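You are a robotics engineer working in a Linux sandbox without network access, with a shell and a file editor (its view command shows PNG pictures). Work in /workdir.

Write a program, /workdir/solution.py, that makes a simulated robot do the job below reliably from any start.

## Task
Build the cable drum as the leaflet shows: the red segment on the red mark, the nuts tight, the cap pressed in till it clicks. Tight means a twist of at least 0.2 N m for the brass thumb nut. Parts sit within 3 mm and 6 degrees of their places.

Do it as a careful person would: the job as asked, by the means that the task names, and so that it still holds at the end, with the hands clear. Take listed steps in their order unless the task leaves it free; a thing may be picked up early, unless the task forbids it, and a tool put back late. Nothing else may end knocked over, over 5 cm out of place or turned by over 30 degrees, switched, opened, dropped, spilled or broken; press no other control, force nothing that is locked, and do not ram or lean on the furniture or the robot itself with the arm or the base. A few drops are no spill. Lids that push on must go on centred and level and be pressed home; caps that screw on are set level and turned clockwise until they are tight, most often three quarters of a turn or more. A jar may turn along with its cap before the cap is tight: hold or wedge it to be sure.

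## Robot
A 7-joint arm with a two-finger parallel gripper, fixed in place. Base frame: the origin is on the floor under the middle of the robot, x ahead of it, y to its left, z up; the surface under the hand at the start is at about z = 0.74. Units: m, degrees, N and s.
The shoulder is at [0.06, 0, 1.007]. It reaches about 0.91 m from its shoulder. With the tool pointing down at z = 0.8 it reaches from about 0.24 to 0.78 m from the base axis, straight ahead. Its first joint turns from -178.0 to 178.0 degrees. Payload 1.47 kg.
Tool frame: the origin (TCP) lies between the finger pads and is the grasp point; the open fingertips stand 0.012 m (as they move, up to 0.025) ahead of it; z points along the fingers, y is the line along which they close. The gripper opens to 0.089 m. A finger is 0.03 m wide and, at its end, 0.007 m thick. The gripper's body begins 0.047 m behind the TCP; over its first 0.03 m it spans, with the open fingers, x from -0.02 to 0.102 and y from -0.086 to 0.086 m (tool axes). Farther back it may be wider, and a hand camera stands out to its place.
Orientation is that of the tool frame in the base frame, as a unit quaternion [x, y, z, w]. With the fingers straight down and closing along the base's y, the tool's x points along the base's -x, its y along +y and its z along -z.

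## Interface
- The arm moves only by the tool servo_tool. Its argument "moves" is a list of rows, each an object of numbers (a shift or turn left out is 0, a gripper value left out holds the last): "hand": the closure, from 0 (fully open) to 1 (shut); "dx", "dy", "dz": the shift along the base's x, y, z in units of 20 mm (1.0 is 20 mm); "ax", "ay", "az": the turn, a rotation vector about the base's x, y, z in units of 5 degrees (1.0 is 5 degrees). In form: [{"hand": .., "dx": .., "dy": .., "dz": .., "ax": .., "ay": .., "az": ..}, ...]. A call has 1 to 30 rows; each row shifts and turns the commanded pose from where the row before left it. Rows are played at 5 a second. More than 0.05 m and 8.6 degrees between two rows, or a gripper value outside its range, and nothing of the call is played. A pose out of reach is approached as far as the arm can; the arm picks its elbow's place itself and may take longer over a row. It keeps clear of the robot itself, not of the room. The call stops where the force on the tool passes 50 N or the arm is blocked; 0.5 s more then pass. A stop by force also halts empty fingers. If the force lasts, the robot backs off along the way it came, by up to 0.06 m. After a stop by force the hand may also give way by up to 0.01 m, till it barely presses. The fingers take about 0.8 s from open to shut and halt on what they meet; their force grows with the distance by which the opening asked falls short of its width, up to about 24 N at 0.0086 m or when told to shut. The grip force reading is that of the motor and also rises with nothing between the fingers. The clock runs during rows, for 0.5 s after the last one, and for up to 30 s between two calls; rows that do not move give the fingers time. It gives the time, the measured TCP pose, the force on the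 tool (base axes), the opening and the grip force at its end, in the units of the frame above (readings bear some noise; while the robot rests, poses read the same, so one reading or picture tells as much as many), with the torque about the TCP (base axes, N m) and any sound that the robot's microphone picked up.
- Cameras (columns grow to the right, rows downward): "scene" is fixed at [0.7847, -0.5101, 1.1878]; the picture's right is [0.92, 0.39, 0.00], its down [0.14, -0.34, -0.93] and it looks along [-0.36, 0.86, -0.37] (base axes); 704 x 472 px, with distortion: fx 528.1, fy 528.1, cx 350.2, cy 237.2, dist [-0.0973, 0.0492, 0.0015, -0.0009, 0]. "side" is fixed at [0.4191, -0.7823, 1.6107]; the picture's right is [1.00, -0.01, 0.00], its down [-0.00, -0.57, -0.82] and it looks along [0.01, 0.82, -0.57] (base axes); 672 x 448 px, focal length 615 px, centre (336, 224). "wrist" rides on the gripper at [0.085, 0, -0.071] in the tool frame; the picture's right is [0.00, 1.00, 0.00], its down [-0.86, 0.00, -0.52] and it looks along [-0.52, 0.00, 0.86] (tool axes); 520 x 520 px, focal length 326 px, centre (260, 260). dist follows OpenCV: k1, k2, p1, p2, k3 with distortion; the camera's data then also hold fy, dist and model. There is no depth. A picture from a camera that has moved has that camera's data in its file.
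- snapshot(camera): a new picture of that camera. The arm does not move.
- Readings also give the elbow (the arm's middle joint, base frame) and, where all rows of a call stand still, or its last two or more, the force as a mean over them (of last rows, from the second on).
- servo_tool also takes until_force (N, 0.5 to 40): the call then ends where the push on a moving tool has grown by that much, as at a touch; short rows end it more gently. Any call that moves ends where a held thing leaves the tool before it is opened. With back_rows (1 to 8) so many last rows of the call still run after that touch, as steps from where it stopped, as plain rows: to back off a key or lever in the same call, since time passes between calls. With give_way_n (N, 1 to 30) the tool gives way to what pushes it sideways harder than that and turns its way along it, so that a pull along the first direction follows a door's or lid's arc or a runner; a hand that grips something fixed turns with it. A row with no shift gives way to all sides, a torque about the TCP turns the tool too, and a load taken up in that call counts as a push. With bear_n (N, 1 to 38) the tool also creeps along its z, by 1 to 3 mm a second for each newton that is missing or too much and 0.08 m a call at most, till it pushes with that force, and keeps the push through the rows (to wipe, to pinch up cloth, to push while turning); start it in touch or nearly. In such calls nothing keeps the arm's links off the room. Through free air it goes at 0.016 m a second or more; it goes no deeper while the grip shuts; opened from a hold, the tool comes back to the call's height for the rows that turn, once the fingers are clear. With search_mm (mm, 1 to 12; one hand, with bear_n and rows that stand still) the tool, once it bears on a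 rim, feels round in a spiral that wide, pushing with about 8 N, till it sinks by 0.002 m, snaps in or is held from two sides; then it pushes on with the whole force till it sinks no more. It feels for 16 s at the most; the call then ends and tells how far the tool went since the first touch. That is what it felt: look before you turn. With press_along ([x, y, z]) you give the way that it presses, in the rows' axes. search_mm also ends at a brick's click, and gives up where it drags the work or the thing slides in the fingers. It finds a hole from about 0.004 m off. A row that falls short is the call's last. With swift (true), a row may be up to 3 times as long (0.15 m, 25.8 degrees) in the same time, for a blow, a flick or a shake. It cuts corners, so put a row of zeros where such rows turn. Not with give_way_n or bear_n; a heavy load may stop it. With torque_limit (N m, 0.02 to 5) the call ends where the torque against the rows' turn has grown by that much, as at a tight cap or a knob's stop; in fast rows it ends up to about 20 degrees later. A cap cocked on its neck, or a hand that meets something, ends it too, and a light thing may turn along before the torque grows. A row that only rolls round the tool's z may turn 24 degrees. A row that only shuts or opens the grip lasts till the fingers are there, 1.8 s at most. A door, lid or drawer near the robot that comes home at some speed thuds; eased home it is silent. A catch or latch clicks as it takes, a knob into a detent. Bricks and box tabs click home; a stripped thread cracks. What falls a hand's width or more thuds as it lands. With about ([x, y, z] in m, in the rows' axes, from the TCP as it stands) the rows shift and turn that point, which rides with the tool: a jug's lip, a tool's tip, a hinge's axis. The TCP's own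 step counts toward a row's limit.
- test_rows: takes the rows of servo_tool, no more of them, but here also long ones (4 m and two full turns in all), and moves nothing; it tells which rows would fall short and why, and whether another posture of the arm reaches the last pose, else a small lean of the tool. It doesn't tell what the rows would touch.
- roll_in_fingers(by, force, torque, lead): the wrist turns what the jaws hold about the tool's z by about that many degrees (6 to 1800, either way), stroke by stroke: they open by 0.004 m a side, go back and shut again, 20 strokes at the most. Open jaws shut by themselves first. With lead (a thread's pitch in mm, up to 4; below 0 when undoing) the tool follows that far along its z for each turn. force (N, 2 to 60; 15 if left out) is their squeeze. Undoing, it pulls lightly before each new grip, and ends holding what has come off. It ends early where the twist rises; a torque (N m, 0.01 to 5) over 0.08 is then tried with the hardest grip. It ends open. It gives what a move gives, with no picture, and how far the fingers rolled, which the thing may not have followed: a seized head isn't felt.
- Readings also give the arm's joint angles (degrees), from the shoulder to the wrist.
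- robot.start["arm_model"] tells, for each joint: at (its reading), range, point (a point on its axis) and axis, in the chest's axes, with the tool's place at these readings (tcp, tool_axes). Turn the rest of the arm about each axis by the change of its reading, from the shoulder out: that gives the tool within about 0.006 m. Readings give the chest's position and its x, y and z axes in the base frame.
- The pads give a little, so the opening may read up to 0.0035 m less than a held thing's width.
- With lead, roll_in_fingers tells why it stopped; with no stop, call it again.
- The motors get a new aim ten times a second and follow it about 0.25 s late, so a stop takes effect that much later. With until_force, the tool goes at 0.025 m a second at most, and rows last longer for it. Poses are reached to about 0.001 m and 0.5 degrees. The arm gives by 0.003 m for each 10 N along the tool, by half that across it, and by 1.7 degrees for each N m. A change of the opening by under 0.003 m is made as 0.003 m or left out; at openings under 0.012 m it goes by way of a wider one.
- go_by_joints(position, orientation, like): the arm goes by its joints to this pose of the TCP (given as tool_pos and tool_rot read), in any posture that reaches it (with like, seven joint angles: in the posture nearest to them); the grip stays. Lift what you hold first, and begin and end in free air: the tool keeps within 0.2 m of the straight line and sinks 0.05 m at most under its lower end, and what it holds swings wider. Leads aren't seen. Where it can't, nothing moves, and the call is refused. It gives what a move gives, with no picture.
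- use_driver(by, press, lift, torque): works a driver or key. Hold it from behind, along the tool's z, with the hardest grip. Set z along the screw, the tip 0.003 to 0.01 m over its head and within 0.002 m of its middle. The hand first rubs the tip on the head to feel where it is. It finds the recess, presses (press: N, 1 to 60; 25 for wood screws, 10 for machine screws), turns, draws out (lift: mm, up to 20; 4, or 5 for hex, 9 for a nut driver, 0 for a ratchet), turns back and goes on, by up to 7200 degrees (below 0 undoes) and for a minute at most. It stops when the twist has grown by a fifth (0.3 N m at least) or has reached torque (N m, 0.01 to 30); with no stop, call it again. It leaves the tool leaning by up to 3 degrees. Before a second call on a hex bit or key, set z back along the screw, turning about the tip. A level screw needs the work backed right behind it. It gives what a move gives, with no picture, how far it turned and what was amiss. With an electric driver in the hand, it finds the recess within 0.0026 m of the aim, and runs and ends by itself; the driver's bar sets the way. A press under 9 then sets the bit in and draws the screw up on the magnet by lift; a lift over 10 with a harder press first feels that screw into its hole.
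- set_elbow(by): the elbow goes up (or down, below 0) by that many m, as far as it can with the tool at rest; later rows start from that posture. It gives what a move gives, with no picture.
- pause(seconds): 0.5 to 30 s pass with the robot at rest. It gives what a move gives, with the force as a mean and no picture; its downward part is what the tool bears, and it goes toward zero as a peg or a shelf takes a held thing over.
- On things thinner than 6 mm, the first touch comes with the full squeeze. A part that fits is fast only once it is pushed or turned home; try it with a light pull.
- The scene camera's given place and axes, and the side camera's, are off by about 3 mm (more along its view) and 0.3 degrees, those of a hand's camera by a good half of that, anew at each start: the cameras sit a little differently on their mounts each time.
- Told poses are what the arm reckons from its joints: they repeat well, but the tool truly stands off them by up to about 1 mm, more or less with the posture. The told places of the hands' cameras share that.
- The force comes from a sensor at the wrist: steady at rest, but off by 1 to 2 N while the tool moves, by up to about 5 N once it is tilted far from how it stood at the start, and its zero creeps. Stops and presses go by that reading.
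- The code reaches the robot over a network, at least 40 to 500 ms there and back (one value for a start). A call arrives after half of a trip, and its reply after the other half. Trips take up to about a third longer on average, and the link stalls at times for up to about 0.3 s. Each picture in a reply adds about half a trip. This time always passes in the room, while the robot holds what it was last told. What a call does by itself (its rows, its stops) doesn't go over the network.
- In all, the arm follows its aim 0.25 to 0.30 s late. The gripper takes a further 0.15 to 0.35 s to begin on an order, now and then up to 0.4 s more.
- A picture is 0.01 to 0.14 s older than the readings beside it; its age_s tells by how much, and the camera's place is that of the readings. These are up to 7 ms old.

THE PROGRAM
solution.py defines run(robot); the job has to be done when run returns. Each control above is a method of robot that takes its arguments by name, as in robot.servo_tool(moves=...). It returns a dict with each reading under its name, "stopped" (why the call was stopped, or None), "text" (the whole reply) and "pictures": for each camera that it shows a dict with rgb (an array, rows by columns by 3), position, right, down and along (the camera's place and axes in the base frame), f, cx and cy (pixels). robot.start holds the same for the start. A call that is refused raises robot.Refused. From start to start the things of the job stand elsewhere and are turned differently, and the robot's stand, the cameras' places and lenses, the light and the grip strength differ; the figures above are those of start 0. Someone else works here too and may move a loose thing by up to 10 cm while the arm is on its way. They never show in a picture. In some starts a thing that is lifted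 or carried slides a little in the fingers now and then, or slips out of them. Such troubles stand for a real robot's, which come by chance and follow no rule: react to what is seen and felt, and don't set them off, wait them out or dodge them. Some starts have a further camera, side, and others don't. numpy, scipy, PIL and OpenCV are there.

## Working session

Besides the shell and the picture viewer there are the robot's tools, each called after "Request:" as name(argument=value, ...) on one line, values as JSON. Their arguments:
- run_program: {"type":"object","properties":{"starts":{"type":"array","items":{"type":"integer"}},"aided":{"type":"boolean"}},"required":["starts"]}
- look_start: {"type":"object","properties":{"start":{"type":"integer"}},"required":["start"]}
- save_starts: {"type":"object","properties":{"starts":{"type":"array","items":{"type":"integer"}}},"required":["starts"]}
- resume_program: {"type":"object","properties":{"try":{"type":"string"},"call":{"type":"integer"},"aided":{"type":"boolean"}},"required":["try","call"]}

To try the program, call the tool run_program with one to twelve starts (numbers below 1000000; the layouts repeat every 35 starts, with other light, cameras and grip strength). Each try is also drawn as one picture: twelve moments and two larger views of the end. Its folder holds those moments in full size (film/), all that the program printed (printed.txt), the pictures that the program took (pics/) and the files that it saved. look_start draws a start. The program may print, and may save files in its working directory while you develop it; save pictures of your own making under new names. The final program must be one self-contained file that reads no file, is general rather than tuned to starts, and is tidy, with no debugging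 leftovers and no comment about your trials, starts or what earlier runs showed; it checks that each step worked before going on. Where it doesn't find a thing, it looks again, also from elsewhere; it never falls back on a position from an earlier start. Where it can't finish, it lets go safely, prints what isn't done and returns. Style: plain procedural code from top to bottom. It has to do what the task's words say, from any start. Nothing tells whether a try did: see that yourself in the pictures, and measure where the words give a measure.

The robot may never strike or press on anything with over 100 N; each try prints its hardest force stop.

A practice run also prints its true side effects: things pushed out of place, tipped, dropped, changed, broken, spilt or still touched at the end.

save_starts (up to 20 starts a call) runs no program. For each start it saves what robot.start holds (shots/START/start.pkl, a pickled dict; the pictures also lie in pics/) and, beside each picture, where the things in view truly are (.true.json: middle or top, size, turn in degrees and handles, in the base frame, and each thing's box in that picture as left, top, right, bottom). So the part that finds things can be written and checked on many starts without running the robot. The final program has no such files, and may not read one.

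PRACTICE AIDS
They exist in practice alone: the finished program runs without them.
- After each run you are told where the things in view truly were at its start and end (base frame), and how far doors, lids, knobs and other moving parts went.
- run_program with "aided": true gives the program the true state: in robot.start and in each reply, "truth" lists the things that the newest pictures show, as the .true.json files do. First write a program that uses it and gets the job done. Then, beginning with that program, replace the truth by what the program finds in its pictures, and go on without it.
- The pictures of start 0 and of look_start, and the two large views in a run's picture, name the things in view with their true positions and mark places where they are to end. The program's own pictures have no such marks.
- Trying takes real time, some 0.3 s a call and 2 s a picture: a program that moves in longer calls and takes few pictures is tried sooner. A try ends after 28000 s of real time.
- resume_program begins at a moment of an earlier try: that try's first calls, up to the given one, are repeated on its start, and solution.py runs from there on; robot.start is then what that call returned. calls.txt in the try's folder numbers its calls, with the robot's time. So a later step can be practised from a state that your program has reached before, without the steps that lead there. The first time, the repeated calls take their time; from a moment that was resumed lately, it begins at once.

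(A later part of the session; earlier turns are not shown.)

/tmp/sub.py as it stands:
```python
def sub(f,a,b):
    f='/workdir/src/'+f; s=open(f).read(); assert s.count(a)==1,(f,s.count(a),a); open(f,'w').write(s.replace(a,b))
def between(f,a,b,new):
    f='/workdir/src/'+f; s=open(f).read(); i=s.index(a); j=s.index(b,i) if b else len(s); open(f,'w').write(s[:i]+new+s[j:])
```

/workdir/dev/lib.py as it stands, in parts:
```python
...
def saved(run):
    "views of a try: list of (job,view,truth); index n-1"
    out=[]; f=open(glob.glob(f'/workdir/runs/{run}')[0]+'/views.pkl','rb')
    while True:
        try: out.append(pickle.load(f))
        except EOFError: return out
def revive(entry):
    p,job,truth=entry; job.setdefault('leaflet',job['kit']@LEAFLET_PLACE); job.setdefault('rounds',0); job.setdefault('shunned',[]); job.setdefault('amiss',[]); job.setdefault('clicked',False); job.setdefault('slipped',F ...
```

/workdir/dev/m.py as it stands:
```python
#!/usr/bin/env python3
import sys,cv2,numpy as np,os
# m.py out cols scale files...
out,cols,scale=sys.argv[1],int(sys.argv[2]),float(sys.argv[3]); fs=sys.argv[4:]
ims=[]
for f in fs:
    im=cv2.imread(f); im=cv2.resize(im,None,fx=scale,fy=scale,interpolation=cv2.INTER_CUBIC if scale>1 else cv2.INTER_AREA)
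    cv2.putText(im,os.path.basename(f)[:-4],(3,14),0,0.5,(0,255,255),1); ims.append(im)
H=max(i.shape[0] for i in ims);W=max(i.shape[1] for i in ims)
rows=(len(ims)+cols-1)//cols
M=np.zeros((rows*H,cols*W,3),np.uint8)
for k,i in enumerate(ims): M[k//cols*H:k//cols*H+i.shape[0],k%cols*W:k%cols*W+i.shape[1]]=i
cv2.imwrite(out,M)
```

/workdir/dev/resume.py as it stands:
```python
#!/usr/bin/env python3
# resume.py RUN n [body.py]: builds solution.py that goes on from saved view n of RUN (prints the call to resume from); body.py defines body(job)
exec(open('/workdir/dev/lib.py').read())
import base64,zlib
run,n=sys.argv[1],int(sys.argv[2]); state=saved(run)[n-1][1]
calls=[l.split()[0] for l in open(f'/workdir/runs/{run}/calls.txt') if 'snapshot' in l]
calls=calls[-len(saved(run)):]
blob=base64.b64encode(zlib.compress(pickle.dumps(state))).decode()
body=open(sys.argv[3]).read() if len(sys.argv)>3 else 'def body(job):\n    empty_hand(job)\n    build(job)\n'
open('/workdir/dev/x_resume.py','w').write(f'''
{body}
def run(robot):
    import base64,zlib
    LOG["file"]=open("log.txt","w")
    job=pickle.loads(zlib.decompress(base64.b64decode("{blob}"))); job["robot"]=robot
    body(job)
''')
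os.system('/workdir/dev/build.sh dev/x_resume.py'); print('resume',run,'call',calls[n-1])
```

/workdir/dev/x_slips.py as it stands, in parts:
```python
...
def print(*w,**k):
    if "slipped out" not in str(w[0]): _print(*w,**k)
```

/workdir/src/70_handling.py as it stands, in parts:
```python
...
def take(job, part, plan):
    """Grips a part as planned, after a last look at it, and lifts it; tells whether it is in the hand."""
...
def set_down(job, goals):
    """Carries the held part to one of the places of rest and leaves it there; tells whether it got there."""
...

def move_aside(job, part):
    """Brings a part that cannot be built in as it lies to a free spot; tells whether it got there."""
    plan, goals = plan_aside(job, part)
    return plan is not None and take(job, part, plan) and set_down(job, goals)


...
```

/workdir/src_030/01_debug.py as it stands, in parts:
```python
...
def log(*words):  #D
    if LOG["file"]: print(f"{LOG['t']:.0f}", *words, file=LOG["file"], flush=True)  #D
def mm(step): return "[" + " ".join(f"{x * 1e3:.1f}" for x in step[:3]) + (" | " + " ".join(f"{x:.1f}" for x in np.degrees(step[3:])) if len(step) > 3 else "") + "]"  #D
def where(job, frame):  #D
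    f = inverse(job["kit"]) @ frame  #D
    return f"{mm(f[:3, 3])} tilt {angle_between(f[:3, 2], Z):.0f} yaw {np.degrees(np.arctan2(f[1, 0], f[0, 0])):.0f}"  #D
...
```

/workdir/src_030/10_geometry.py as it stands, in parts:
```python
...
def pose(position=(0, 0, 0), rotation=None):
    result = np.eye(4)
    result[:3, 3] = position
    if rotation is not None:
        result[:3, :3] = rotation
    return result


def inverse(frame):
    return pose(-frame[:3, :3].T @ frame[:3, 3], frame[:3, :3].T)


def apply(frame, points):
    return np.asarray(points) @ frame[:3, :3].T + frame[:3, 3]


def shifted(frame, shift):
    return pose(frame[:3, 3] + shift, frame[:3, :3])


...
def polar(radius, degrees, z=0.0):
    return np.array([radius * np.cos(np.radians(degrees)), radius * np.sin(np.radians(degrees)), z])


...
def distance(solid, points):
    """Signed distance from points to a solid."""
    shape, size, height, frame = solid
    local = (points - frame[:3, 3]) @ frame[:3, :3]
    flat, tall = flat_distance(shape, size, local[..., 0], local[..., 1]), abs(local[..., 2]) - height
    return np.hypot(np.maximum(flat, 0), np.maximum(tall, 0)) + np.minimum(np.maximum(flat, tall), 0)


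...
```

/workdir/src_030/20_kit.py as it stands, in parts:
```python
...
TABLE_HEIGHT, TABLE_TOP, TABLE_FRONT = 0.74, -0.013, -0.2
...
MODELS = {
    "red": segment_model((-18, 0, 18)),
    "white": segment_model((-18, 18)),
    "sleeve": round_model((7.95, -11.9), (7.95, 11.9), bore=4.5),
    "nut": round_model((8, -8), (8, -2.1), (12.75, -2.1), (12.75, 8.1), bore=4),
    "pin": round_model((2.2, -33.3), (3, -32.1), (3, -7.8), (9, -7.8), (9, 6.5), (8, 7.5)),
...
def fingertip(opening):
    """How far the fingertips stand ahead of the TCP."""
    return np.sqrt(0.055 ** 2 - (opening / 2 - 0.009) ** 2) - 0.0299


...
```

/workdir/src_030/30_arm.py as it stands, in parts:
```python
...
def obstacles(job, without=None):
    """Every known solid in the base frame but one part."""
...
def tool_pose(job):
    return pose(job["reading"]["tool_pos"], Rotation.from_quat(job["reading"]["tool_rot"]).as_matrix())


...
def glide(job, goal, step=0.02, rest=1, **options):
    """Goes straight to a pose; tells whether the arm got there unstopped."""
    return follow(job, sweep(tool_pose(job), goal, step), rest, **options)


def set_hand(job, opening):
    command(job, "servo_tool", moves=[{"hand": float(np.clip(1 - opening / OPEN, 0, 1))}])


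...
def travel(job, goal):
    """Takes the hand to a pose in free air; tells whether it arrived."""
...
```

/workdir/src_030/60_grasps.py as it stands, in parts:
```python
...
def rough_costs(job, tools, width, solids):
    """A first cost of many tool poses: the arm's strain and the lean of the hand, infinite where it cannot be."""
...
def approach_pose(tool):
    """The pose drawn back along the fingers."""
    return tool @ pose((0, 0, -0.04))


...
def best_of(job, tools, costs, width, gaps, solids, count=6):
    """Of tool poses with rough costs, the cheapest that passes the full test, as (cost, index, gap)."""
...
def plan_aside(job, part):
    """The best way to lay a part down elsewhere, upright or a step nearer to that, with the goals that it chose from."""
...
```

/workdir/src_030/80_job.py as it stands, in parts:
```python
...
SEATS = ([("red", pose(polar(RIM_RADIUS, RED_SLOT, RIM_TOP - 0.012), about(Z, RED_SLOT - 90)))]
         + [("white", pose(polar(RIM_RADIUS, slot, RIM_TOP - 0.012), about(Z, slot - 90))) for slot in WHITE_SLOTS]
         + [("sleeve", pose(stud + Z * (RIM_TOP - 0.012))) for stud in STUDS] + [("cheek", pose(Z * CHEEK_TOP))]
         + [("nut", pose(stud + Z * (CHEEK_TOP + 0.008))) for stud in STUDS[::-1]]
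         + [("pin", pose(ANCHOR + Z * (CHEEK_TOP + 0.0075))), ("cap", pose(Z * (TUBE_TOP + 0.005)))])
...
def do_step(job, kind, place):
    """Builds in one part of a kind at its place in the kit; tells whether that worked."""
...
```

Request:
run_program(starts=[301,307,312,319,326,335], aided=true)

```text
start 301: the program ran to its end; ended at 2156 s after 821 calls; force stops 0; side effects: none; picture: runs/033_start301/film.png
truly, at the start (base frame, m): red rim segment middle [0.461, 0.468, 0.765], turned -43.0 degrees; white rim segment middle [0.371, 0.558, 0.765], turned -48.0 degrees; white rim segment middle [0.518, 0.524, 0.765], turned -47.0 degrees; white rim segment middle [0.419, 0.629, 0.765], turned -154.0 degrees; white rim segment middle [0.404, 0.411, 0.765], turned -44.0 degrees; white rim segment middle [0.252, 0.539, 0.763], turned -20.0 degrees; top drum cheek middle [0.793, 0.171, 0.771], turned -45.0 degrees; spacer sleeve middle [0.409, 0.464, 0.766], turned 111.0 degrees; spacer sleeve middle [0.482, 0.288, 0.766], turned -45.0 degrees; spacer sleeve middle [0.515, 0.226, 0.766], turned -131.0 degrees; anchor pin middle [0.752, 0.017, 0.776], turned -45.0 degrees; brass thumb nut middle [0.571, 0.183, 0.761], turned 46.0 degrees; brass thumb nut middle [0.593, 0.118, 0.753], turned -58.0 degrees; brass thumb nut middle [0.668, 0.109, 0.761], turned 46.0 degrees; shaft cap middle [0.698, 0.068, 0.763], turned -45.0 degrees
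truly, at the end (base frame, m): red rim segment middle [0.558, 0.296, 0.799], turned -45.0 degrees; white rim segment middle [0.669, 0.407, 0.799], turned 135.0 degrees; white rim segment middle [0.594, 0.427, 0.799], turned -165.0 degrees; white rim segment middle [0.689, 0.331, 0.799], turned 75.0 degrees; white rim segment middle [0.634, 0.276, 0.799], turned 15.0 degrees; white rim segment middle [0.538, 0.372, 0.799], turned -105.0 degrees; top drum cheek middle [0.614, 0.351, 0.822], turned -45.0 degrees; spacer sleeve middle [0.561, 0.338, 0.8], turned 76.0 degrees; spacer sleeve middle [0.651, 0.314, 0.8], turned -45.0 degrees; spacer sleeve middle [0.628, 0.403, 0.8], turned -98.0 degrees; anchor pin middle [0.555, 0.292, 0.811], turned -49.0 degrees; brass thumb nut middle [0.627, 0.404, 0.824], turned -142.0 degrees; brass thumb nut middle [0.652, 0.313, 0.824], turned -136.0 degrees; brass thumb nut middle [0.561, 0.337, 0.824], turned 54.0 degrees; shaft cap middle [0.613, 0.351, 0.844], turned -10.0 degrees; drum hub middle [0.613, 0.351, 0.798], turned -45.0 degrees
The nut is tight at 0.25 N m.
The nut is tight at 0.26 N m.
The nut is tight at 0.26 N m.
The drum is built.

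start 307: the program ran to its end; ended at 1573 s after 722 calls; force stops 0; side effects: none; picture: runs/033_start307/film.png
truly, at the start (base frame, m): red rim segment middle [0.425, 0.362, 0.765], turned -43.0 degrees; white rim segment middle [0.319, 0.486, 0.765], turned 158.0 degrees; white rim segment middle [0.482, 0.418, 0.765], turned -47.0 degrees; white rim segment middle [0.348, 0.566, 0.763], turned 142.0 degrees; white rim segment middle [0.369, 0.305, 0.765], turned -44.0 degrees; white rim segment middle [0.285, 0.417, 0.765], turned 121.0 degrees; top drum cheek middle [0.758, 0.065, 0.771], turned -45.0 degrees; spacer sleeve middle [0.409, 0.218, 0.766], turned -45.0 degrees; spacer sleeve middle [0.433, 0.131, 0.748], turned -44.0 degrees; spacer sleeve middle [0.274, 0.283, 0.748], turned -46.0 degrees; anchor pin middle [0.667, -0.065, 0.774], turned -51.0 degrees; brass thumb nut middle [0.526, 0.102, 0.761], turned -45.0 degrees; brass thumb nut middle [0.482, 0.129, 0.761], turned -35.0 degrees; brass thumb nut middle [0.606, -0.001, 0.761], turned 69.0 degrees; shaft cap middle [0.66, -0.033, 0.763], turned -46.0 degrees; drum hub middle [0.578, 0.245, 0.798], turned -45.0 degrees
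truly, at the end (base frame, m): red rim segment middle [0.523, 0.19, 0.799], turned -45.0 degrees; white rim segment middle [0.633, 0.301, 0.799], turned 134.0 degrees; white rim segment middle [0.598, 0.17, 0.799], turned 15.0 degrees; white rim segment middle [0.558, 0.321, 0.799], turned -166.0 degrees; white rim segment middle [0.502, 0.265, 0.799], turned 75.0 degrees; white rim segment middle [0.654, 0.225, 0.799], turned 75.0 degrees; top drum cheek middle [0.579, 0.245, 0.822], turned -45.0 degrees; spacer sleeve middle [0.592, 0.298, 0.8], turned 0.0 degrees; spacer sleeve middle [0.616, 0.207, 0.8], turned -7.0 degrees; anchor pin middle [0.519, 0.187, 0.811], turned -90.0 degrees; brass thumb nut middle [0.616, 0.207, 0.824], turned -55.0 degrees; brass thumb nut middle [0.526, 0.231, 0.824], turned -51.0 degrees; brass thumb nut middle [0.592, 0.297, 0.824], turned 54.0 degrees; shaft cap middle [0.578, 0.245, 0.844], turned -46.0 degrees; drum hub middle [0.578, 0.245, 0.798], turned -45.0 degrees; drum parts board middle [0.557, 0.224, 0.76], turned -45.0 degrees
The nut is tight at 0.25 N m.
The nut is tight at 0.25 N m.
The nut is tight at 0.26 N m.
The drum is built.

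start 312: the program ran to its end; ended at 1671 s after 767 calls; force stops 0; side effects: none; picture: runs/033_start312/film.png
truly, at the start (base frame, m): red rim segment middle [0.319, 0.468, 0.765], turned -43.0 degrees; white rim segment middle [0.29, 0.602, 0.765], turned 56.0 degrees; white rim segment middle [0.376, 0.524, 0.765], turned -47.0 degrees; white rim segment middle [0.258, 0.67, 0.765], turned -122.0 degrees; white rim segment middle [0.263, 0.411, 0.765], turned -44.0 degrees; white rim segment middle [0.158, 0.511, 0.765], turned 11.0 degrees; top drum cheek middle [0.652, 0.171, 0.771], turned -45.0 degrees; spacer sleeve middle [0.273, 0.293, 0.748], turned -46.0 degrees; spacer sleeve middle [0.234, 0.321, 0.748], turned -43.0 degrees; spacer sleeve middle [0.355, 0.246, 0.766], turned -72.0 degrees; anchor pin middle [0.598, 0.041, 0.774], turned -48.0 degrees; brass thumb nut middle [0.42, 0.208, 0.761], turned -45.0 degrees; brass thumb nut middle [0.462, 0.165, 0.761], turned -45.0 degrees; brass thumb nut middle [0.505, 0.123, 0.761], turned -45.0 degrees; shaft cap middle [0.557, 0.068, 0.763], turned -45.0 degrees; drum hub middle [0.472, 0.351, 0.798], turned -45.0 degrees
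truly, at the end (base frame, m): red rim segment middle [0.416, 0.296, 0.799], turned 135.0 degrees; white rim segment middle [0.547, 0.331, 0.799], turned 75.0 degrees; white rim segment middle [0.396, 0.372, 0.799], turned -105.0 degrees; white rim segment middle [0.492, 0.276, 0.799], turned 15.0 degrees; white rim segment middle [0.527, 0.407, 0.799], turned 135.0 degrees; white rim segment middle [0.451, 0.427, 0.799], turned -165.0 degrees; top drum cheek middle [0.472, 0.351, 0.822], turned -45.0 degrees; spacer sleeve middle [0.509, 0.313, 0.8], turned -60.0 degrees; spacer sleeve middle [0.42, 0.338, 0.8], turned 15.0 degrees; spacer sleeve middle [0.486, 0.404, 0.8], turned -27.0 degrees; anchor pin middle [0.413, 0.293, 0.811], turned -36.0 degrees; brass thumb nut middle [0.51, 0.313, 0.824], turned -52.0 degrees; brass thumb nut middle [0.486, 0.404, 0.824], turned -53.0 degrees; brass thumb nut middle [0.419, 0.338, 0.824], turned -54.0 degrees; shaft cap middle [0.471, 0.352, 0.844], turned -45.0 degrees; drum hub middle [0.471, 0.352, 0.798], turned -45.0 degrees
The spacer sleeve did not go in and was put down again.
The nut is tight at 0.31 N m.
The nut is tight at 0.25 N m.
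The nut is tight at 0.32 N m.
The drum is built.

start 319: the program ran to its end; ended at 2094 s after 909 calls; force stops 0; side effects: none; picture: runs/033_start319/film.png
truly, at the start (base frame, m): red rim segment middle [0.39, 0.468, 0.765], turned -43.0 degrees; white rim segment middle [0.217, 0.459, 0.765], turned -45.0 degrees; white rim segment middle [0.415, 0.515, 0.765], turned -42.0 degrees; white rim segment middle [0.368, 0.685, 0.764], turned 47.0 degrees; white rim segment middle [0.334, 0.411, 0.765], turned -44.0 degrees; white rim segment middle [0.225, 0.592, 0.762], turned 83.0 degrees; top drum cheek middle [0.723, 0.171, 0.771], turned -45.0 degrees; spacer sleeve middle [0.374, 0.324, 0.766], turned -45.0 degrees; spacer sleeve middle [0.385, 0.282, 0.766], turned -82.0 degrees; spacer sleeve middle [0.33, 0.337, 0.766], turned -57.0 degrees; anchor pin middle [0.607, 0.083, 0.774], turned 22.0 degrees; brass thumb nut middle [0.491, 0.208, 0.761], turned -45.0 degrees; brass thumb nut middle [0.533, 0.165, 0.761], turned -45.0 degrees; brass thumb nut middle [0.447, 0.25, 0.761], turned -22.0 degrees; shaft cap middle [0.648, 0.052, 0.763], turned -24.0 degrees
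truly, at the end (base frame, m): red rim segment middle [0.487, 0.296, 0.799], turned -45.0 degrees; white rim segment middle [0.563, 0.275, 0.799], turned 15.0 degrees; white rim segment middle [0.523, 0.427, 0.799], turned -166.0 degrees; white rim segment middle [0.618, 0.331, 0.799], turned 74.0 degrees; white rim segment middle [0.598, 0.407, 0.799], turned 135.0 degrees; white rim segment middle [0.467, 0.372, 0.799], turned -105.0 degrees; top drum cheek middle [0.542, 0.351, 0.822], turned -45.0 degrees; spacer sleeve middle [0.58, 0.312, 0.8], turned -62.0 degrees; spacer sleeve middle [0.49, 0.338, 0.8], turned -94.0 degrees; spacer sleeve middle [0.557, 0.404, 0.8], turned 48.0 degrees; anchor pin middle [0.484, 0.292, 0.811], turned 61.0 degrees; brass thumb nut middle [0.557, 0.403, 0.824], turned -53.0 degrees; brass thumb nut middle [0.49, 0.337, 0.824], turned -39.0 degrees; brass thumb nut middle [0.58, 0.313, 0.824], turned -30.0 degrees; shaft cap middle [0.542, 0.351, 0.844], turned -31.0 degrees; drum hub middle [0.542, 0.351, 0.798], turned -45.0 degrees
The nut is tight at 0.24 N m.
The nut is tight at 0.25 N m.
The nut is tight at 0.28 N m.
The anchor pin did not go in and was put down again.
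The drum is built.

start 326: the program ran to its end; ended at 2371 s after 988 calls; force stops 0; side effects: none; picture: runs/033_start326/film.png
truly, at the start (base frame, m): red rim segment middle [0.355, 0.362, 0.765], turned -43.0 degrees; white rim segment middle [0.264, 0.452, 0.765], turned -48.0 degrees; white rim segment middle [0.411, 0.418, 0.765], turned -47.0 degrees; white rim segment middle [0.286, 0.542, 0.765], turned -25.0 degrees; white rim segment middle [0.298, 0.305, 0.765], turned -44.0 degrees; white rim segment middle [0.143, 0.403, 0.765], turned -155.0 degrees; top drum cheek middle [0.687, 0.065, 0.771], turned -45.0 degrees; spacer sleeve middle [0.394, 0.525, 0.748], turned 138.0 degrees; spacer sleeve middle [0.376, 0.182, 0.766], turned -45.0 degrees; spacer sleeve middle [0.221, 0.406, 0.766], turned -119.0 degrees; anchor pin middle [0.646, -0.089, 0.776], turned -45.0 degrees; brass thumb nut middle [0.291, 0.215, 0.752], turned 7.0 degrees; brass thumb nut middle [0.498, 0.059, 0.761], turned -45.0 degrees; brass thumb nut middle [0.443, 0.087, 0.761], turned 79.0 degrees; shaft cap middle [0.601, -0.047, 0.763], turned -114.0 degrees; drum parts board middle [0.486, 0.224, 0.76], turned -45.0 degrees
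truly, at the end (base frame, m): red rim segment middle [0.452, 0.19, 0.799], turned 135.0 degrees; white rim segment middle [0.432, 0.266, 0.799], turned -105.0 degrees; white rim segment middle [0.563, 0.3, 0.799], turned 134.0 degrees; white rim segment middle [0.582, 0.224, 0.799], turned 75.0 degrees; white rim segment middle [0.527, 0.169, 0.799], turned 14.0 degrees; white rim segment middle [0.488, 0.321, 0.799], turned -165.0 degrees; top drum cheek middle [0.507, 0.245, 0.822], turned -45.0 degrees; spacer sleeve middle [0.545, 0.206, 0.8], turned -111.0 degrees; spacer sleeve middle [0.522, 0.297, 0.8], turned 14.0 degrees; spacer sleeve middle [0.454, 0.231, 0.8], turned 146.0 degrees; anchor pin middle [0.449, 0.186, 0.811], turned -30.0 degrees; brass thumb nut middle [0.521, 0.297, 0.824], turned 99.0 degrees; brass thumb nut middle [0.455, 0.231, 0.824], turned -24.0 degrees; brass thumb nut middle [0.545, 0.207, 0.824], turned 112.0 degrees; shaft cap middle [0.507, 0.245, 0.844], turned -82.0 degrees; drum hub middle [0.507, 0.245, 0.798], turned -45.0 degrees
The nut is tight at 0.24 N m.
The nut is tight at 0.27 N m.
The nut is tight at 0.23 N m.
The drum is built.

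start 335: the program ran to its end; ended at 759 s after 357 calls; force stops 0; side effects: none; picture: runs/033_start335/film.png
truly, at the start (base frame, m): red rim segment middle [0.461, 0.468, 0.765], turned -43.0 degrees; white rim segment middle [0.359, 0.567, 0.765], turned -80.0 degrees; white rim segment middle [0.518, 0.524, 0.765], turned -47.0 degrees; white rim segment middle [0.413, 0.712, 0.758], turned 39.0 degrees; white rim segment middle [0.404, 0.411, 0.765], turned -44.0 degrees; white rim segment middle [0.28, 0.477, 0.765], turned 1.0 degrees; top drum cheek middle [0.793, 0.171, 0.771], turned -45.0 degrees; spacer sleeve middle [0.376, 0.342, 0.752], turned 178.0 degrees; spacer sleeve middle [0.496, 0.222, 0.752], turned -98.0 degrees; spacer sleeve middle [0.518, 0.251, 0.766], turned -45.0 degrees; anchor pin middle [0.768, 0.0, 0.774], turned 170.0 degrees; brass thumb nut middle [0.525, 0.193, 0.752], turned -168.0 degrees; brass thumb nut middle [0.604, 0.165, 0.761], turned -45.0 degrees; brass thumb nut middle [0.641, 0.132, 0.761], turned -137.0 degrees; shaft cap middle [0.698, 0.068, 0.763], turned -45.0 degrees; drum parts board middle [0.592, 0.33, 0.76], turned -45.0 degrees
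truly, at the end (base frame, m): red rim segment middle [0.558, 0.296, 0.799], turned -45.0 degrees; white rim segment middle [0.593, 0.427, 0.799], turned -165.0 degrees; white rim segment middle [0.689, 0.331, 0.799], turned 75.0 degrees; white rim segment middle [0.633, 0.276, 0.799], turned -165.0 degrees; white rim segment middle [0.512, 0.4, 0.765], turned -105.0 degrees; white rim segment middle [0.668, 0.407, 0.799], turned 135.0 degrees; top drum cheek middle [0.793, 0.171, 0.771], turned -45.0 degrees; spacer sleeve middle [0.376, 0.342, 0.752], turned 178.0 degrees; spacer sleeve middle [0.496, 0.222, 0.752], turned -98.0 degrees; spacer sleeve middle [0.518, 0.251, 0.766], turned -45.0 degrees; anchor pin middle [0.768, 0.0, 0.774], turned 170.0 degrees; brass thumb nut middle [0.525, 0.193, 0.752], turned -168.0 degrees; brass thumb nut middle [0.604, 0.165, 0.761], turned -45.0 degrees; brass thumb nut middle [0.641, 0.132, 0.761], turned -137.0 degrees; shaft cap middle [0.698, 0.068, 0.763], turned -45.0 degrees; drum hub middle [0.613, 0.351, 0.798], turned -45.0 degrees
Not done: still to be built in: white rim segment, spacer sleeve, spacer sleeve, spacer sleeve, top drum cheek, brass thumb nut, brass thumb nut, brass thumb nut, anchor pin, shaft cap.
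```

```bash
cd /workdir; grep -c "PRACTICE SLIP" runs/033*/log.txt; grep -c DROPPED runs/033*/log.txt; grep -v "  call \|seed" runs/033_start335/log.txt | tail -32 | cut -c1-170; cat dev/v.py
```

```text
runs/033_start301/log.txt:11
runs/033_start307/log.txt:9
runs/033_start312/log.txt:8
runs/033_start319/log.txt:10
runs/033_start326/log.txt:11
runs/033_start335/log.txt:5
runs/033_start301/log.txt:11
runs/033_start307/log.txt:9
runs/033_start312/log.txt:8
runs/033_start319/log.txt:10
runs/033_start326/log.txt:13
runs/033_start335/log.txt:6
530  plan (0.84, 'w24 t0 c0.0 g16', '[71.2 -41.1 67.0] tilt 180 yaw 60')
541  last look 74 0.76 [-0.1 0.2 -0.6 | 0.0 0.0 -0.1] TRUTH [-1.0 0.5 -2.4] tilt 180 vs 1
547  gripped 0.0239 [0.0 0.2 -0.3 | 0.5 0.2 0.0] [0.1, 0.7, 0.0]
548  lifted [-329.9 31.1 13.2] tilt 0 yaw 33 to [-329.6 30.4 48.7] tilt 0 yaw 33
556   grip 75 0.7 [0.4 0.3 0.2 | -0.0 0.3 0.0] 
560   lowered [0.5 -0.0 0.2 | 0.3 0.2 -0.4] [-0.9, 0.0, 3.0]
563   seated [76] 0.78 [0.5 -0.3 0.0 | 0.0 -0.0 -0.3] 
563 STEP white 78
576  inspect white [77, 78, 79] 0.67 [-109.5 -39.3 13.1] tilt 1 yaw 120 moved [0.2 -0.4 0.9] 
576  plan None
593  inspect white [80, 81, 82] 0.66 [-109.3 -39.4 12.4] tilt 0 yaw 120 moved [0.0 -0.2 -0.6] 
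593  plan None
612  inspect white [83, 84, 85] 0.69 [-109.3 -39.1 12.6] tilt 0 yaw 120 moved [0.2 0.2 0.1] 
612  plan None
627  inspect white [86, 87, 88] 0.64 [-109.8 -39.1 12.2] tilt 0 yaw 120 moved [-0.3 0.3 -0.4] 
627  plan None
644  inspect white [89, 90, 91] 0.67 [-109.2 -39.0 13.1] tilt 0 yaw 120 moved [0.4 -0.3 0.9] 
644  plan None
660  inspect white [92, 93, 94] 0.6 [-108.7 -38.6 12.2] tilt 5 yaw 120 moved [0.7 -0.1 -0.9] TRUTH [-1.8 -0.1 -1.2] tilt 0 vs 5
660  plan None
673  inspect white [95, 96, 97] 0.62 [-109.7 -39.2 12.3] tilt 0 yaw 120 moved [-1.1 0.3 0.1] 
673  plan None
691  inspect white [98, 99, 100] 0.69 [-109.6 -39.5 12.3] tilt 0 yaw 119 moved [-0.1 -0.3 0.0] 
691  plan None
705  inspect white [101, 102, 103] 0.67 [-109.3 -39.0 12.7] tilt 0 yaw 120 moved [0.6 0.1 0.4] 
705  plan None
722  inspect white [104, 105, 106] 0.59 [-109.5 -39.3 12.5] tilt 0 yaw 120 moved [-0.4 -0.0 -0.2] 
722  plan None
739  inspect white [107, 108, 109] 0.67 [-108.9 -39.2 13.0] tilt 1 yaw 120 moved [0.5 -0.4 0.6] 
739  plan None
754  inspect white [110, 111, 112] 0.67 [-109.4 -39.3 13.0] tilt 0 yaw 120 moved [-0.4 0.3 -0.0] 
754  plan None
#!/usr/bin/env python3
# v.py run n n n ... [-s size] [-c cols] [-z]: saved wrist views with the believed parts drawn (-z: zoom on the TCP)
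exec(open('/workdir/dev/lib.py').read())
A=sys.argv[2:]; size=380; cols=4; zoom='-z' in A; raw='-r' in A; A=[a for a in A if a not in('-z','-r')]
if '-s' in A: i=A.index('-s'); size=int(A[i+1]); del A[i:i+2]
if '-c' in A: i=A.index('-c'); cols=int(A[i+1]); del A[i:i+2]
ims=[]; run=sys.argv[1]; S=saved(run)
for a in A:
    if '_' in a: S=saved(a); continue
    job,v=revive(S[int(a)-1]); k=size/(260 if zoom else 520); o=np.array([130,190]) if zoom else np.zeros(2)
    im=cv2.warpAffine(v['image'][...,::-1].astype(np.uint8),np.c_[np.eye(2)*k,-o*k+(k-1)/2],(size,size),flags=cv2.INTER_CUBIC)
    for p in [] if raw else job['parts']:
        fr=v['tool']@job['grip'] if p is job['held'] else p['pose']
        for q in ((project(v,seen_edges(v,MODELS[p['kind']],fr,obstacles(job,p))[0])-o+.5)*k-.5).round().astype(int):
            if (q>=0).all() and (q<size).all(): im[q[1],q[0]]=(255,0,255) if p is job['held'] else (0,255,0)
    cv2.putText(im,a,(3,16),0,.6,(0,255,255),2); ims.append(im)
sheet(ims,min(cols,len(ims)))
```

```bash
cd /workdir && python3 dev/v.py 033_start335 77 78 79 82 -s 420
```

```text
(no output)
```

View /workdir/view/a.png

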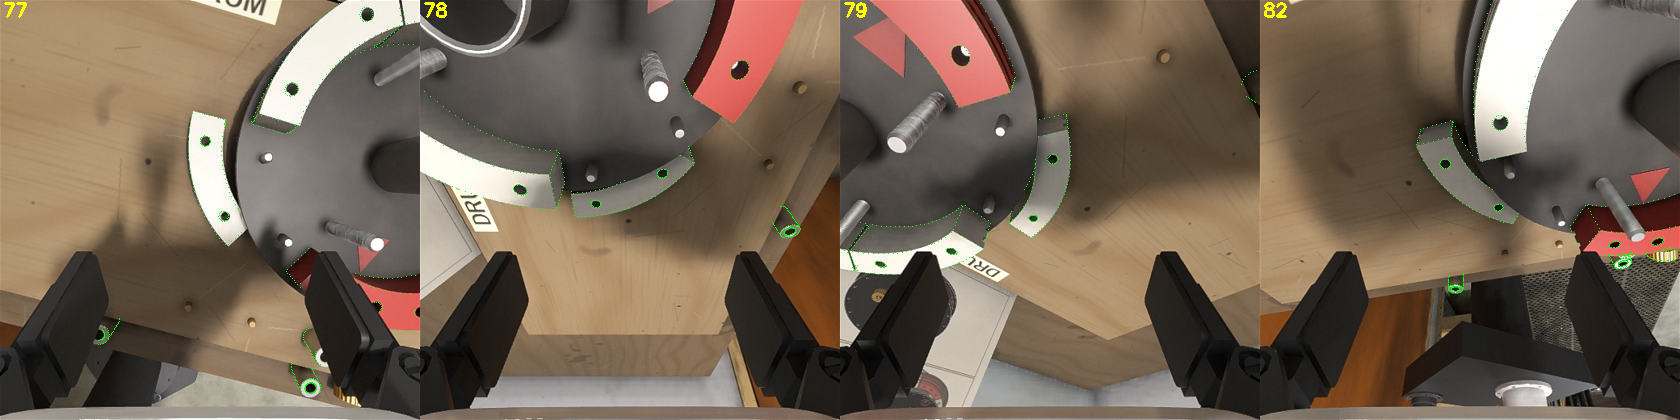

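```bash
cd /workdir && python3 - <<'EOF'
exec(open('/workdir/dev/sub.py').read())
s=open('/workdir/src/60_grasps.py').read()
s+='''

def plan_slide(job, part):
    """A tool pose with the shut fingertips on a part, or None, and the shift that would give the part the most room."""
    solids, body = obstacles(job, part), apply(part["pose"], MODELS[part["kind"]]["edges"][:, :3])
    standing = [solid for solid in solids if solid[3][2, 3] + solid[2] > body[:, 2].min() + 0.004]
    shifts = np.array([polar(0.03, bearing) for bearing in range(0, 360, 15)])
    room = sum(np.min([distance(solid, body + share * shifts[:, None]) for solid in standing], (0, 2)) for share in (0.3, 1))
    behind_edge = apply(inverse(job["kit"]), part["pose"][:3, 3] + shifts)[:, 1] - TABLE_FRONT
    shift = shifts[(room + 3 * np.minimum(behind_edge, 0.06)).argmax()]
    top = np.r_[part["pose"][:2, 3], body[:, 2].max()]
    tools = np.array([pose(top + share * shift, rotation) @ pose((aside, 0, -fingertip(0)))
                      for rotation in LOOKING for share, aside in ((0, 0), (0.25, 0), (0, 0.013), (0, -0.013))])
    costs = sum(rough_costs(job, way, 0, solids) for way in (tools, pose(shift) @ tools)) + np.tile((0, 1, 1, 1), len(LOOKING))
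    index = best_of(job, tools, costs + 10 * (1 + tools[:, 2, 2]), 0, (0.002,), solids, 40)[1]
    return None if index is None else tools[index], shift
'''
open('/workdir/src/60_grasps.py','w').write(s)
sub('70_handling','''def move_aside(job, part):
    """Brings a part that cannot be built in as it lies to a free spot; tells whether it got there."""
    plan, goals = plan_aside(job, part)
    return plan is not None and take(job, part, plan) and set_down(job, goals)
''','''def slide_clear(job, part):
    """Slides a part that the fingers cannot get round into the open, bearing lightly on it; tells whether it was felt."""
    goal, shift = plan_slide(job, part)
    log(" slide", goal is not None and where(job, goal), mm(shift @ job["kit"][:3, :3]))  #D
    set_hand(job, 0)
    if goal is None or not travel(job, approach_pose(goal)):
        return False
    felt = not glide(job, goal @ pose(Z * 0.016), 0.003, until_force=4)
    if felt:
        glide(job, shifted(tool_pose(job), shift), 0.003, bear_n=6)
        part["pose"] = shifted(part["pose"], shift)
    glide(job, approach_pose(tool_pose(job)), 0.008)
    return felt


def move_aside(job, part):
    """Brings a part that cannot be built in as it lies to a freer spot; tells whether it got there."""
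    plan, goals = plan_aside(job, part)
    if plan is None:
        return part["sure"] and slide_clear(job, part)
    return take(job, part, plan) and set_down(job, goals)
''')
EOF
cat > /tmp/a.py <<'EOF'
exec(open('/workdir/dev/lib.py').read())
job,v=revive(saved('033_start335')[81]); part=[p for p in job['parts'] if p['kind']=='white' and not p['built']][0]
t=time.time(); g,s=plan_slide(job,part); print(time.time()-t,where(job,g),mm(s@job['kit'][:3,:3]))
EOF
python3 /tmp/a.py; cat > /tmp/b1.py <<'EOF'
def body(job):
    print(do_step(job,*SEATS[5]))
EOF
python3 dev/resume.py 033_start335 77 /tmp/b1.py
```

```text
0.09735512733459473 [-109.5 -39.3 49.6] tilt 180 yaw 15 [-21.2 -21.3 -0.0]
resume 033_start335 call 274
```

Request:
resume_program(try="033_start335", call=274, aided=true)

```text
start 335: the program ran to its end; ended at 631 s after 33 calls; force stops 0; side effects: none; picture: runs/034_start335/film.png
truly, at the start (base frame, m): red rim segment middle [0.461, 0.468, 0.765], turned -43.0 degrees; white rim segment middle [0.359, 0.567, 0.765], turned -80.0 degrees; white rim segment middle [0.518, 0.524, 0.765], turned -47.0 degrees; white rim segment middle [0.413, 0.712, 0.758], turned 39.0 degrees; white rim segment middle [0.404, 0.411, 0.765], turned -44.0 degrees; white rim segment middle [0.28, 0.477, 0.765], turned 1.0 degrees; top drum cheek middle [0.793, 0.171, 0.771], turned -45.0 degrees; spacer sleeve middle [0.376, 0.342, 0.752], turned 178.0 degrees; spacer sleeve middle [0.496, 0.222, 0.752], turned -98.0 degrees; spacer sleeve middle [0.518, 0.251, 0.766], turned -45.0 degrees; anchor pin middle [0.768, 0.0, 0.774], turned 170.0 degrees; brass thumb nut middle [0.525, 0.193, 0.752], turned -168.0 degrees; brass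 thumb nut middle [0.604, 0.165, 0.761], turned -45.0 degrees; brass thumb nut middle [0.641, 0.132, 0.761], turned -137.0 degrees; shaft cap middle [0.698, 0.068, 0.763], turned -45.0 degrees; drum parts board middle [0.592, 0.33, 0.76], turned -45.0 degrees
truly, at the end (base frame, m): red rim segment middle [0.558, 0.296, 0.799], turned -45.0 degrees; white rim segment middle [0.593, 0.427, 0.799], turned -165.0 degrees; white rim segment middle [0.689, 0.331, 0.799], turned 75.0 degrees; white rim segment middle [0.633, 0.276, 0.799], turned -165.0 degrees; white rim segment middle [0.538, 0.372, 0.799], turned -105.0 degrees; white rim segment middle [0.668, 0.407, 0.799], turned 135.0 degrees; top drum cheek middle [0.793, 0.171, 0.771], turned -45.0 degrees; spacer sleeve middle [0.376, 0.342, 0.752], turned 178.0 degrees; spacer sleeve middle [0.496, 0.222, 0.752], turned -98.0 degrees; spacer sleeve middle [0.518, 0.251, 0.766], turned -45.0 degrees; anchor pin middle [0.768, 0.0, 0.774], turned 170.0 degrees; brass thumb nut middle [0.525, 0.193, 0.752], turned -168.0 degrees; brass thumb nut middle [0.604, 0.165, 0.761], turned -45.0 degrees; brass thumb nut middle [0.641, 0.132, 0.761], turned -137.0 degrees; shaft cap middle [0.698, 0.068, 0.763], turned -45.0 degrees; drum hub middle [0.613, 0.351, 0.798], turned -45.0 degrees
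True
```

```bash
cd /workdir && grep -v "seed" runs/034_start335/log.txt | cut -c1-200 | head -50
```

```text
579  inspect white [1, 2, 3] 0.67 [-109.4 -39.3 12.4] tilt 0 yaw 120 moved [0.2 -0.5 0.3] 
579  plan None
579  slide [-109.4 -39.3 48.8] tilt 180 yaw 15 [-21.2 -21.3 -0.0]
591       call 10   F [-0.5, 0.5, 0.4] {'stopped': 'row 16: touch'}
594       call 11  {'bear_n': 6} F [1.5, 0.5, 5.2] {}
608  inspect white [4, 5, 6] 0.78 [-129.1 -59.0 12.6] tilt 0 yaw 120 moved [2.2 0.1 0.1] 
608  plan (0.0, 'w24 t0 c0.0 g16', '[-71.2 -41.1 67.0] tilt 180 yaw 120')
614  last look 7 0.74 [0.3 0.1 0.3 | -0.0 0.0 0.0] 
619  gripped 0.0239 [0.3 0.6 -0.4 | 0.0 0.3 -0.4] [-0.1, 0.5, 0.6]
621  lifted [-128.9 -58.7 12.9] tilt 0 yaw 120 to [-129.2 -58.6 48.3] tilt 0 yaw 120
623   grip 8 0.72 [-0.1 -0.2 -0.4 | 0.0 0.2 -0.0] 
627   lowered [0.5 0.4 0.3 | -0.1 0.1 0.1] [-2.5, -1.0, 3.5]
631   seated [9] 0.75 [0.6 -0.3 0.1 | -0.0 0.0 0.1] 
```

```bash
cd /workdir; cat > dev/steps.py <<'EOF'
#!/usr/bin/env python3
# steps.py NNN: one letter per event for each step with trouble (i inspect ok, x inspect poor, N no plan, l poor last look, b blocked, g grip, D drop, s slide, c carry failed, t tap, f found, G gone)
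import sys,glob,re
for d in sorted(glob.glob(f'/workdir/runs/{sys.argv[1]}_start*')):
    steps=[]
    for l in open(d+'/log.txt'):
        w=l.split()
        if len(w)<2: continue
        if w[1]=='STEP': steps.append([f'{len(steps)+1}{w[2]}@{w[0]}:','']); continue
        if not steps: continue
        e=''
        if w[1]=='inspect': e=' i' if float(l.split('] ')[1].split()[0])>.35 else ' x'; e+='!' if 'TRUTH' in l and 'cheek' not in l else ''
        elif 'plan None' in l: e='N'
        elif w[1]=='last' and float(w[4])<.4: e='l'
        else: e={'blocked':'b','gripped':'g','DROPPED':'D','slide':'s','carry':'c','lowered':'t','found':'f','gone':'G'}.get(w[1],'')
        steps[-1][1]+=e
    print(d.split('start')[-1],' | '.join(a+b for a,b in steps if b not in(' igt',' ilgt',' igDf igt')))
EOF
python3 dev/steps.py 033
```

```text
301 2white@153: igcDf i!gt | 3white@263: i!gt | 4white@310: i!gt | 6white@407: igcDf il igt | 7sleeve@556: igtt | 8sleeve@613: igttt | 9sleeve@670: igcDf igt | 12nut@1030: igDf iNgDf x!f iNg iNgcDf igt | 13nut@1560: iNgcDf iNg igt | 14pin@1824: igcDf igt | 15cap@1945: igcDf iNgcDf igcDf igt
307 2white@133: igcDf igcDf igt | 6white@371: igcDf igcDf igcDf i!Ng igt | 8sleeve@620: igDf ib igDf igt | 13nut@1171: igcDf igcDf igt | 14pin@1402: iNg igt
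312 1red@129: igcDf igcDf igDf igt | 2white@330: igcDf igt | 4white@468: igcDf igcDf iNg iGfgt | 8sleeve@782: iNlg igtttttttttttttttttt igt | 9sleeve@993: igcDf igt | 10cheek@1088: igcD i igt | 11nut@1167: igtt
319 1red@67: il igt | 2white@183: i!gt | 3white@230: i!gcDf igcDf i!gtt | 8sleeve@539: igcDf i!f igt | 9sleeve@885: i!lf igt | 10cheek@1058: igD i igD i igt | 14pin@1586: igDf iNg igcDf igcDf igcDf igc igt
326 1red@89: i!l igcDf iNg i!gcDf igt | 2white@351: i!gt | 3white@396: igDf i!gcDf i!gt | 5white@573: i!gt | 6white@612: i!gt | 8sleeve@706: igcDf iNg igcDf iNlg igt | 9sleeve@1020: igcDf igcDf igcDf igttt | 12nut@1504: igDf iNg igt | 13nut@1756: iNgcDf iNg igcDf iNgcDf iNg igt | 15cap@2304: igtt
335 2white@123: il igcDGff igcDf igcDf iNgcDf igt | 5white@427: iN igcDf igDf i!gt | 6white@563: iN iN iN iN iN i!N iN iN iN iN iN iN
```

```bash
cd /workdir && awk '$1>=782 && $1<=993' runs/033_start312/log.txt | grep -v "  call \|seed" | cut -c1-150 | awk '!/lowered/ || ++n<6'; echo; awk '$1>=539 && $1<=1058' runs/033_start319/log.txt | grep -v "  call " | cut -c1-170 | awk '!/seed/ || ++n<12'
```

```text
782   seated [97] 0.46 [0.7 0.4 -0.0 | -0.0 -0.0 -0.0] 
782 STEP sleeve 102
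797  inspect sleeve [98, 99] 0.56 [-100.0 -182.1 -4.9] tilt 90 yaw 179 moved [-1.2 -0.2 0.2] 
797  plan None
797  aside plan (7.82, 'w16 t80 c0.6 g16', '[-312.0 -71.0 16.5] tilt 15 yaw 45')
797  aside plan (2.51, 'w16 t70 c0.9 g16', '[-240.0 -71.0 7.9] tilt 90 yaw -128')
807  last look 100 0.37 [0.4 -0.3 -0.1 | -0.0 0.0 0.1] 
813  gripped 0.0155 [0.3 -0.0 0.1 | 0.0 0.2 0.0] [0.5, -0.4, -0.1]
818  lifted [-99.5 -182.1 -5.0] tilt 90 yaw -92 to [-100.0 -80.5 39.4] tilt 90 yaw -92
823   grip 101 0.62 [-0.3 0.1 -0.0 | -0.0 0.1 -0.0] 
836  inspect sleeve [102, 103] 0.46 [-146.7 -189.6 -5.1] tilt 90 yaw -178 moved [-0.5 -0.8 -0.1] 
836  plan (5.24, 'w16 t70 c0.0 g16', '[75.7 0.0 78.9] tilt 110 yaw -180')
846  last look 104 0.49 [0.4 -0.2 -0.1 | -0.0 0.0 0.1] 
852  gripped 0.0155 [-0.6 0.1 -0.0 | 0.0 0.1 0.0] [0.1, 0.0, 0.2]
856  lifted [-146.3 -189.5 -5.2] tilt 90 yaw -89 to [-145.8 -79.3 26.4] tilt 90 yaw -52
864   grip 105 0.15 [0.4 0.3 0.3 | 0.0 -0.1 0.0] TRUTH [0.1 -0.3 -2.4] tilt 173 vs 0
864   slid 105 0.66 [0.7 -0.2 -4.3 | -0.0 0.3 -0.0] TRUTH [-0.6 -0.1 1.9] tilt 173 vs 1
866   grip 106 0.69 [0.3 -0.2 0.1 | -0.0 0.0 -0.0] TRUTH [0.1 -0.2 2.9] tilt 174 vs 0
869   lowered [0.7 0.3 23.5 | 0.0 0.0 0.1] [1.9, -1.0, 0.2]
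870   grip 107 0.65 [-0.2 0.3 -0.3 | 0.0 0.1 0.0] TRUTH [-0.4 0.3 1.3] tilt 173 vs 0
873   lowered [0.2 -0.1 23.4 | 0.2 -0.3 -0.0] [1.5, -1.2, 0.1]
876   lowered [1.2 0.0 23.2 | 0.4 0.2 -0.1] [1.6, -1.3, 0.7]
879   lowered [-1.3 0.8 23.4 | 0.0 0.1 0.2] [1.2, -1.3, 1.2]
880   grip 108 0.67 [0.3 0.3 0.2 | 0.0 0.0 0.0] TRUTH [-0.0 -0.3 2.0] tilt 173 vs 0
883   lowered [0.9 0.0 23.5 | 0.0 0.1 0.0] [1.2, -1.1, 0.4]
902   grip 109 0.69 [0.0 -0.4 -0.0 | -0.0 0.1 -0.0] TRUTH [-0.8 -0.7 2.6] tilt 174 vs 0
902   slid 109 0.69 [-0.0 -0.4 0.1 | -0.0 0.3 -0.1] TRUTH [-0.8 -0.3 2.5] tilt 174 vs 0
926   grip 110 0.67 [0.0 0.2 0.0 | 0.0 0.0 0.0] TRUTH [-0.7 0.4 2.1] tilt 175 vs 0
931   grip 111 0.63 [-0.3 -0.2 -0.1 | -0.0 -0.0 -0.0] TRUTH [-1.2 -0.6 1.8] tilt 170 vs 15
948  drum [-0.6 0.5 -0.0 | 0.0 -0.0 -0.0] 0.7281511166115915 0.6589260361123455
963  inspect sleeve [114, 115] 0.59 [-238.7 -71.2 7.9] tilt 90 yaw -105 moved [0.4 -0.6 -0.8] 
963  plan (5.22, 'w16 t70 c0.0 g16', '[75.7 0.0 78.9] tilt 110 yaw -180')
972  last look 116 0.62 [0.7 0.3 0.7 | -0.0 -0.0 -0.1] 
978  gripped 0.0155 [-0.3 0.2 -0.3 | 0.1 0.4 -0.1] [0.2, 0.5, 0.6]
980  lifted [-238.4 -70.5 8.7] tilt 90 yaw 173 to [-239.0 -70.7 43.9] tilt 90 yaw 173
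985   grip 117 0.74 [-0.1 0.1 -0.1 | 0.0 -0.0 0.0] 
993   seated [118] 0.56 [-0.2 -0.7 -0.0 | 0.0 0.0 -0.0] 
993 STEP sleeve 115

539   seated [66] 0.59 [0.6 0.6 -0.0 | -0.0 0.0 -0.0] 
539 STEP sleeve 80
552  inspect sleeve [67, 68] 0.59 [-62.6 -159.6 12.1] tilt 0 yaw 45 moved [0.6 -0.3 0.2] 
552  plan (0.74, 'w16 t-10 c0.6 g16', '[52.7 0.0 68.6] tilt 170 yaw -0')
558  last look 69 0.66 [-0.1 0.0 0.6 | -0.0 0.0 0.0] 
564  gripped 0.0155 [0.5 0.5 -0.0 | -0.1 0.0 -0.1] [0.9, -0.3, -0.1]
569  lifted [-62.7 -159.7 12.7] tilt 0 yaw 15 to [-62.5 -99.7 59.9] tilt 0 yaw 15
569 PRACTICE SLIP
571    travel failed True [64.7 -4.9 -5.6 | 0.1 -0.2 -6.1] [20.3, 24.2, 13.1, 100.5, 4.9, 59.4, 68.5] [28. 34.  0. 86. 11. 64. 68.]
571   carry failed False
571  DROPPED [3.2 -42.2 125.2] tilt 170 yaw 6
582    seed sleeve 0.84 [12.0 91.0 0.0] [70, 71] -0.02
582    seed sleeve 0.81 [-132.0 97.0 0.0] [70, 71] 0.16
582    seed sleeve 0.8 [72.0 97.0 0.0] [71] 0.22
582    seed sleeve 0.77 [-156.0 97.0 0.0] [71] 0.18
582    seed sleeve 0.77 [-93.0 97.0 0.0] [70, 71] 0.09
582    seed sleeve 0.77 [111.0 94.0 0.0] [71] -0.03
582    seed sleeve 0.74 [-72.0 55.0 0.0] [70, 71] 0.35
582    seed sleeve 0.73 [36.0 85.0 0.0] [70, 71] 0.0
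633    seed sleeve 0.68 [-33.0 97.0 0.0] [72] 0.2
633    seed sleeve 0.6 [-102.0 103.0 0.0] [72] 0.31
633    seed sleeve 0.6 [-174.0 100.0 0.0] [72, 73, 75] 0.03
680   found sleeve 0.31 [-18.9 81.7 66.7] tilt 92 yaw 10 TRUTH [-28.7 -18.0 -20.1] tilt 0 vs 92
712  inspect sleeve [94, 95] 0.49 [11.3 81.9 43.0] tilt 90 yaw -12 moved [21.5 -21.1 -23.7] TRUTH [-50.2 3.2 3.7] tilt 0 vs 90
822   found sleeve 0.24 [188.1 118.3 -1.7] tilt 65 yaw 176 TRUTH [-201.2 102.2 48.3] tilt 0 vs 65
854  inspect sleeve [118, 119] 0.62 [-100.4 -137.4 12.1] tilt 0 yaw 45 moved [1.1 -0.8 0.4] 
854  plan (0.18, 'w16 t10 c0.1 g16', '[45.4 0.0 66.9] tilt 170 yaw -0')
860  last look 120 0.71 [-0.2 -0.1 -0.0 | -0.0 -0.0 0.0] 
866  gripped 0.0155 [-0.1 -0.5 -0.8 | 0.1 0.2 0.3] [0.3, -0.2, -0.5]
870  lifted [-100.5 -137.7 12.1] tilt 0 yaw 15 to [-100.8 -80.2 58.5] tilt 0 yaw 15
874   grip 121 0.57 [-0.3 -0.0 -0.3 | -0.0 0.1 -0.0] 
881   lowered [-0.5 0.3 -0.8 | -0.1 -0.3 0.0] [-0.4, 2.4, 0.6]
885   seated [122] 0.66 [-0.5 -0.4 -0.0 | -0.0 0.0 -0.0] 
885 STEP sleeve 166
894  inspect sleeve [123, 124] 0.36 [202.3 116.9 6.9] tilt 85 yaw 0 moved [9.1 -11.0 8.5] TRUTH [-187.3 22.2 39.8] tilt 0 vs 85
894  plan (6.18, 'w16 t-40 c2.4 g16', '[-7.0 -46.8 87.0] tilt 140 yaw -0')
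905  last look 125 0.15 [-0.4 0.1 -0.1 | 0.0 -0.0 0.0] TRUTH [-187.3 22.2 39.8] tilt 0 vs 85
989   found sleeve 0.27 [-37.5 -77.1 71.5] tilt 0 yaw 45 
1027  inspect sleeve [148, 149] 0.44 [-38.3 -77.5 70.2] tilt 0 yaw 45 moved [-0.9 0.3 -1.3] 
1027  plan (0.32, 'w16 t10 c0.1 g16', '[-26.4 -45.7 68.6] tilt 170 yaw 60')
1037  last look 150 0.71 [0.2 -0.5 -0.0 | 0.0 0.0 0.0] 
1043  gripped 0.0155 [0.1 -0.4 0.4 | -0.4 0.3 0.1] [0.9, -0.1, 0.0]
1044  lifted [-37.8 -77.7 70.2] tilt 0 yaw 90 to [-38.2 -78.0 105.7] tilt 0 yaw 90
1047   grip 151 0.6 [-0.0 0.2 0.1 | 0.0 0.0 0.0] 
1054   lowered [-0.5 0.3 -0.6 | -0.0 -0.1 0.1] [0.3, -1.0, 2.3]
1058   seated [152] 0.65 [0.1 0.8 -0.0 | -0.0 0.0 -0.0] 
1058 STEP cheek 209
```

```bash
cd /workdir && python3 dev/v.py 033_start319 70 71 148 149 -s 420 && cp view/a.png view/b1.png && python3 dev/v.py 033_start312 105 106 109 111 -s 420 -z && cp view/a.png view/b2.png && python3 dev/m.py view/a.png 1 1 view/b1.png view/b2.png
```

```text
(no output)
```

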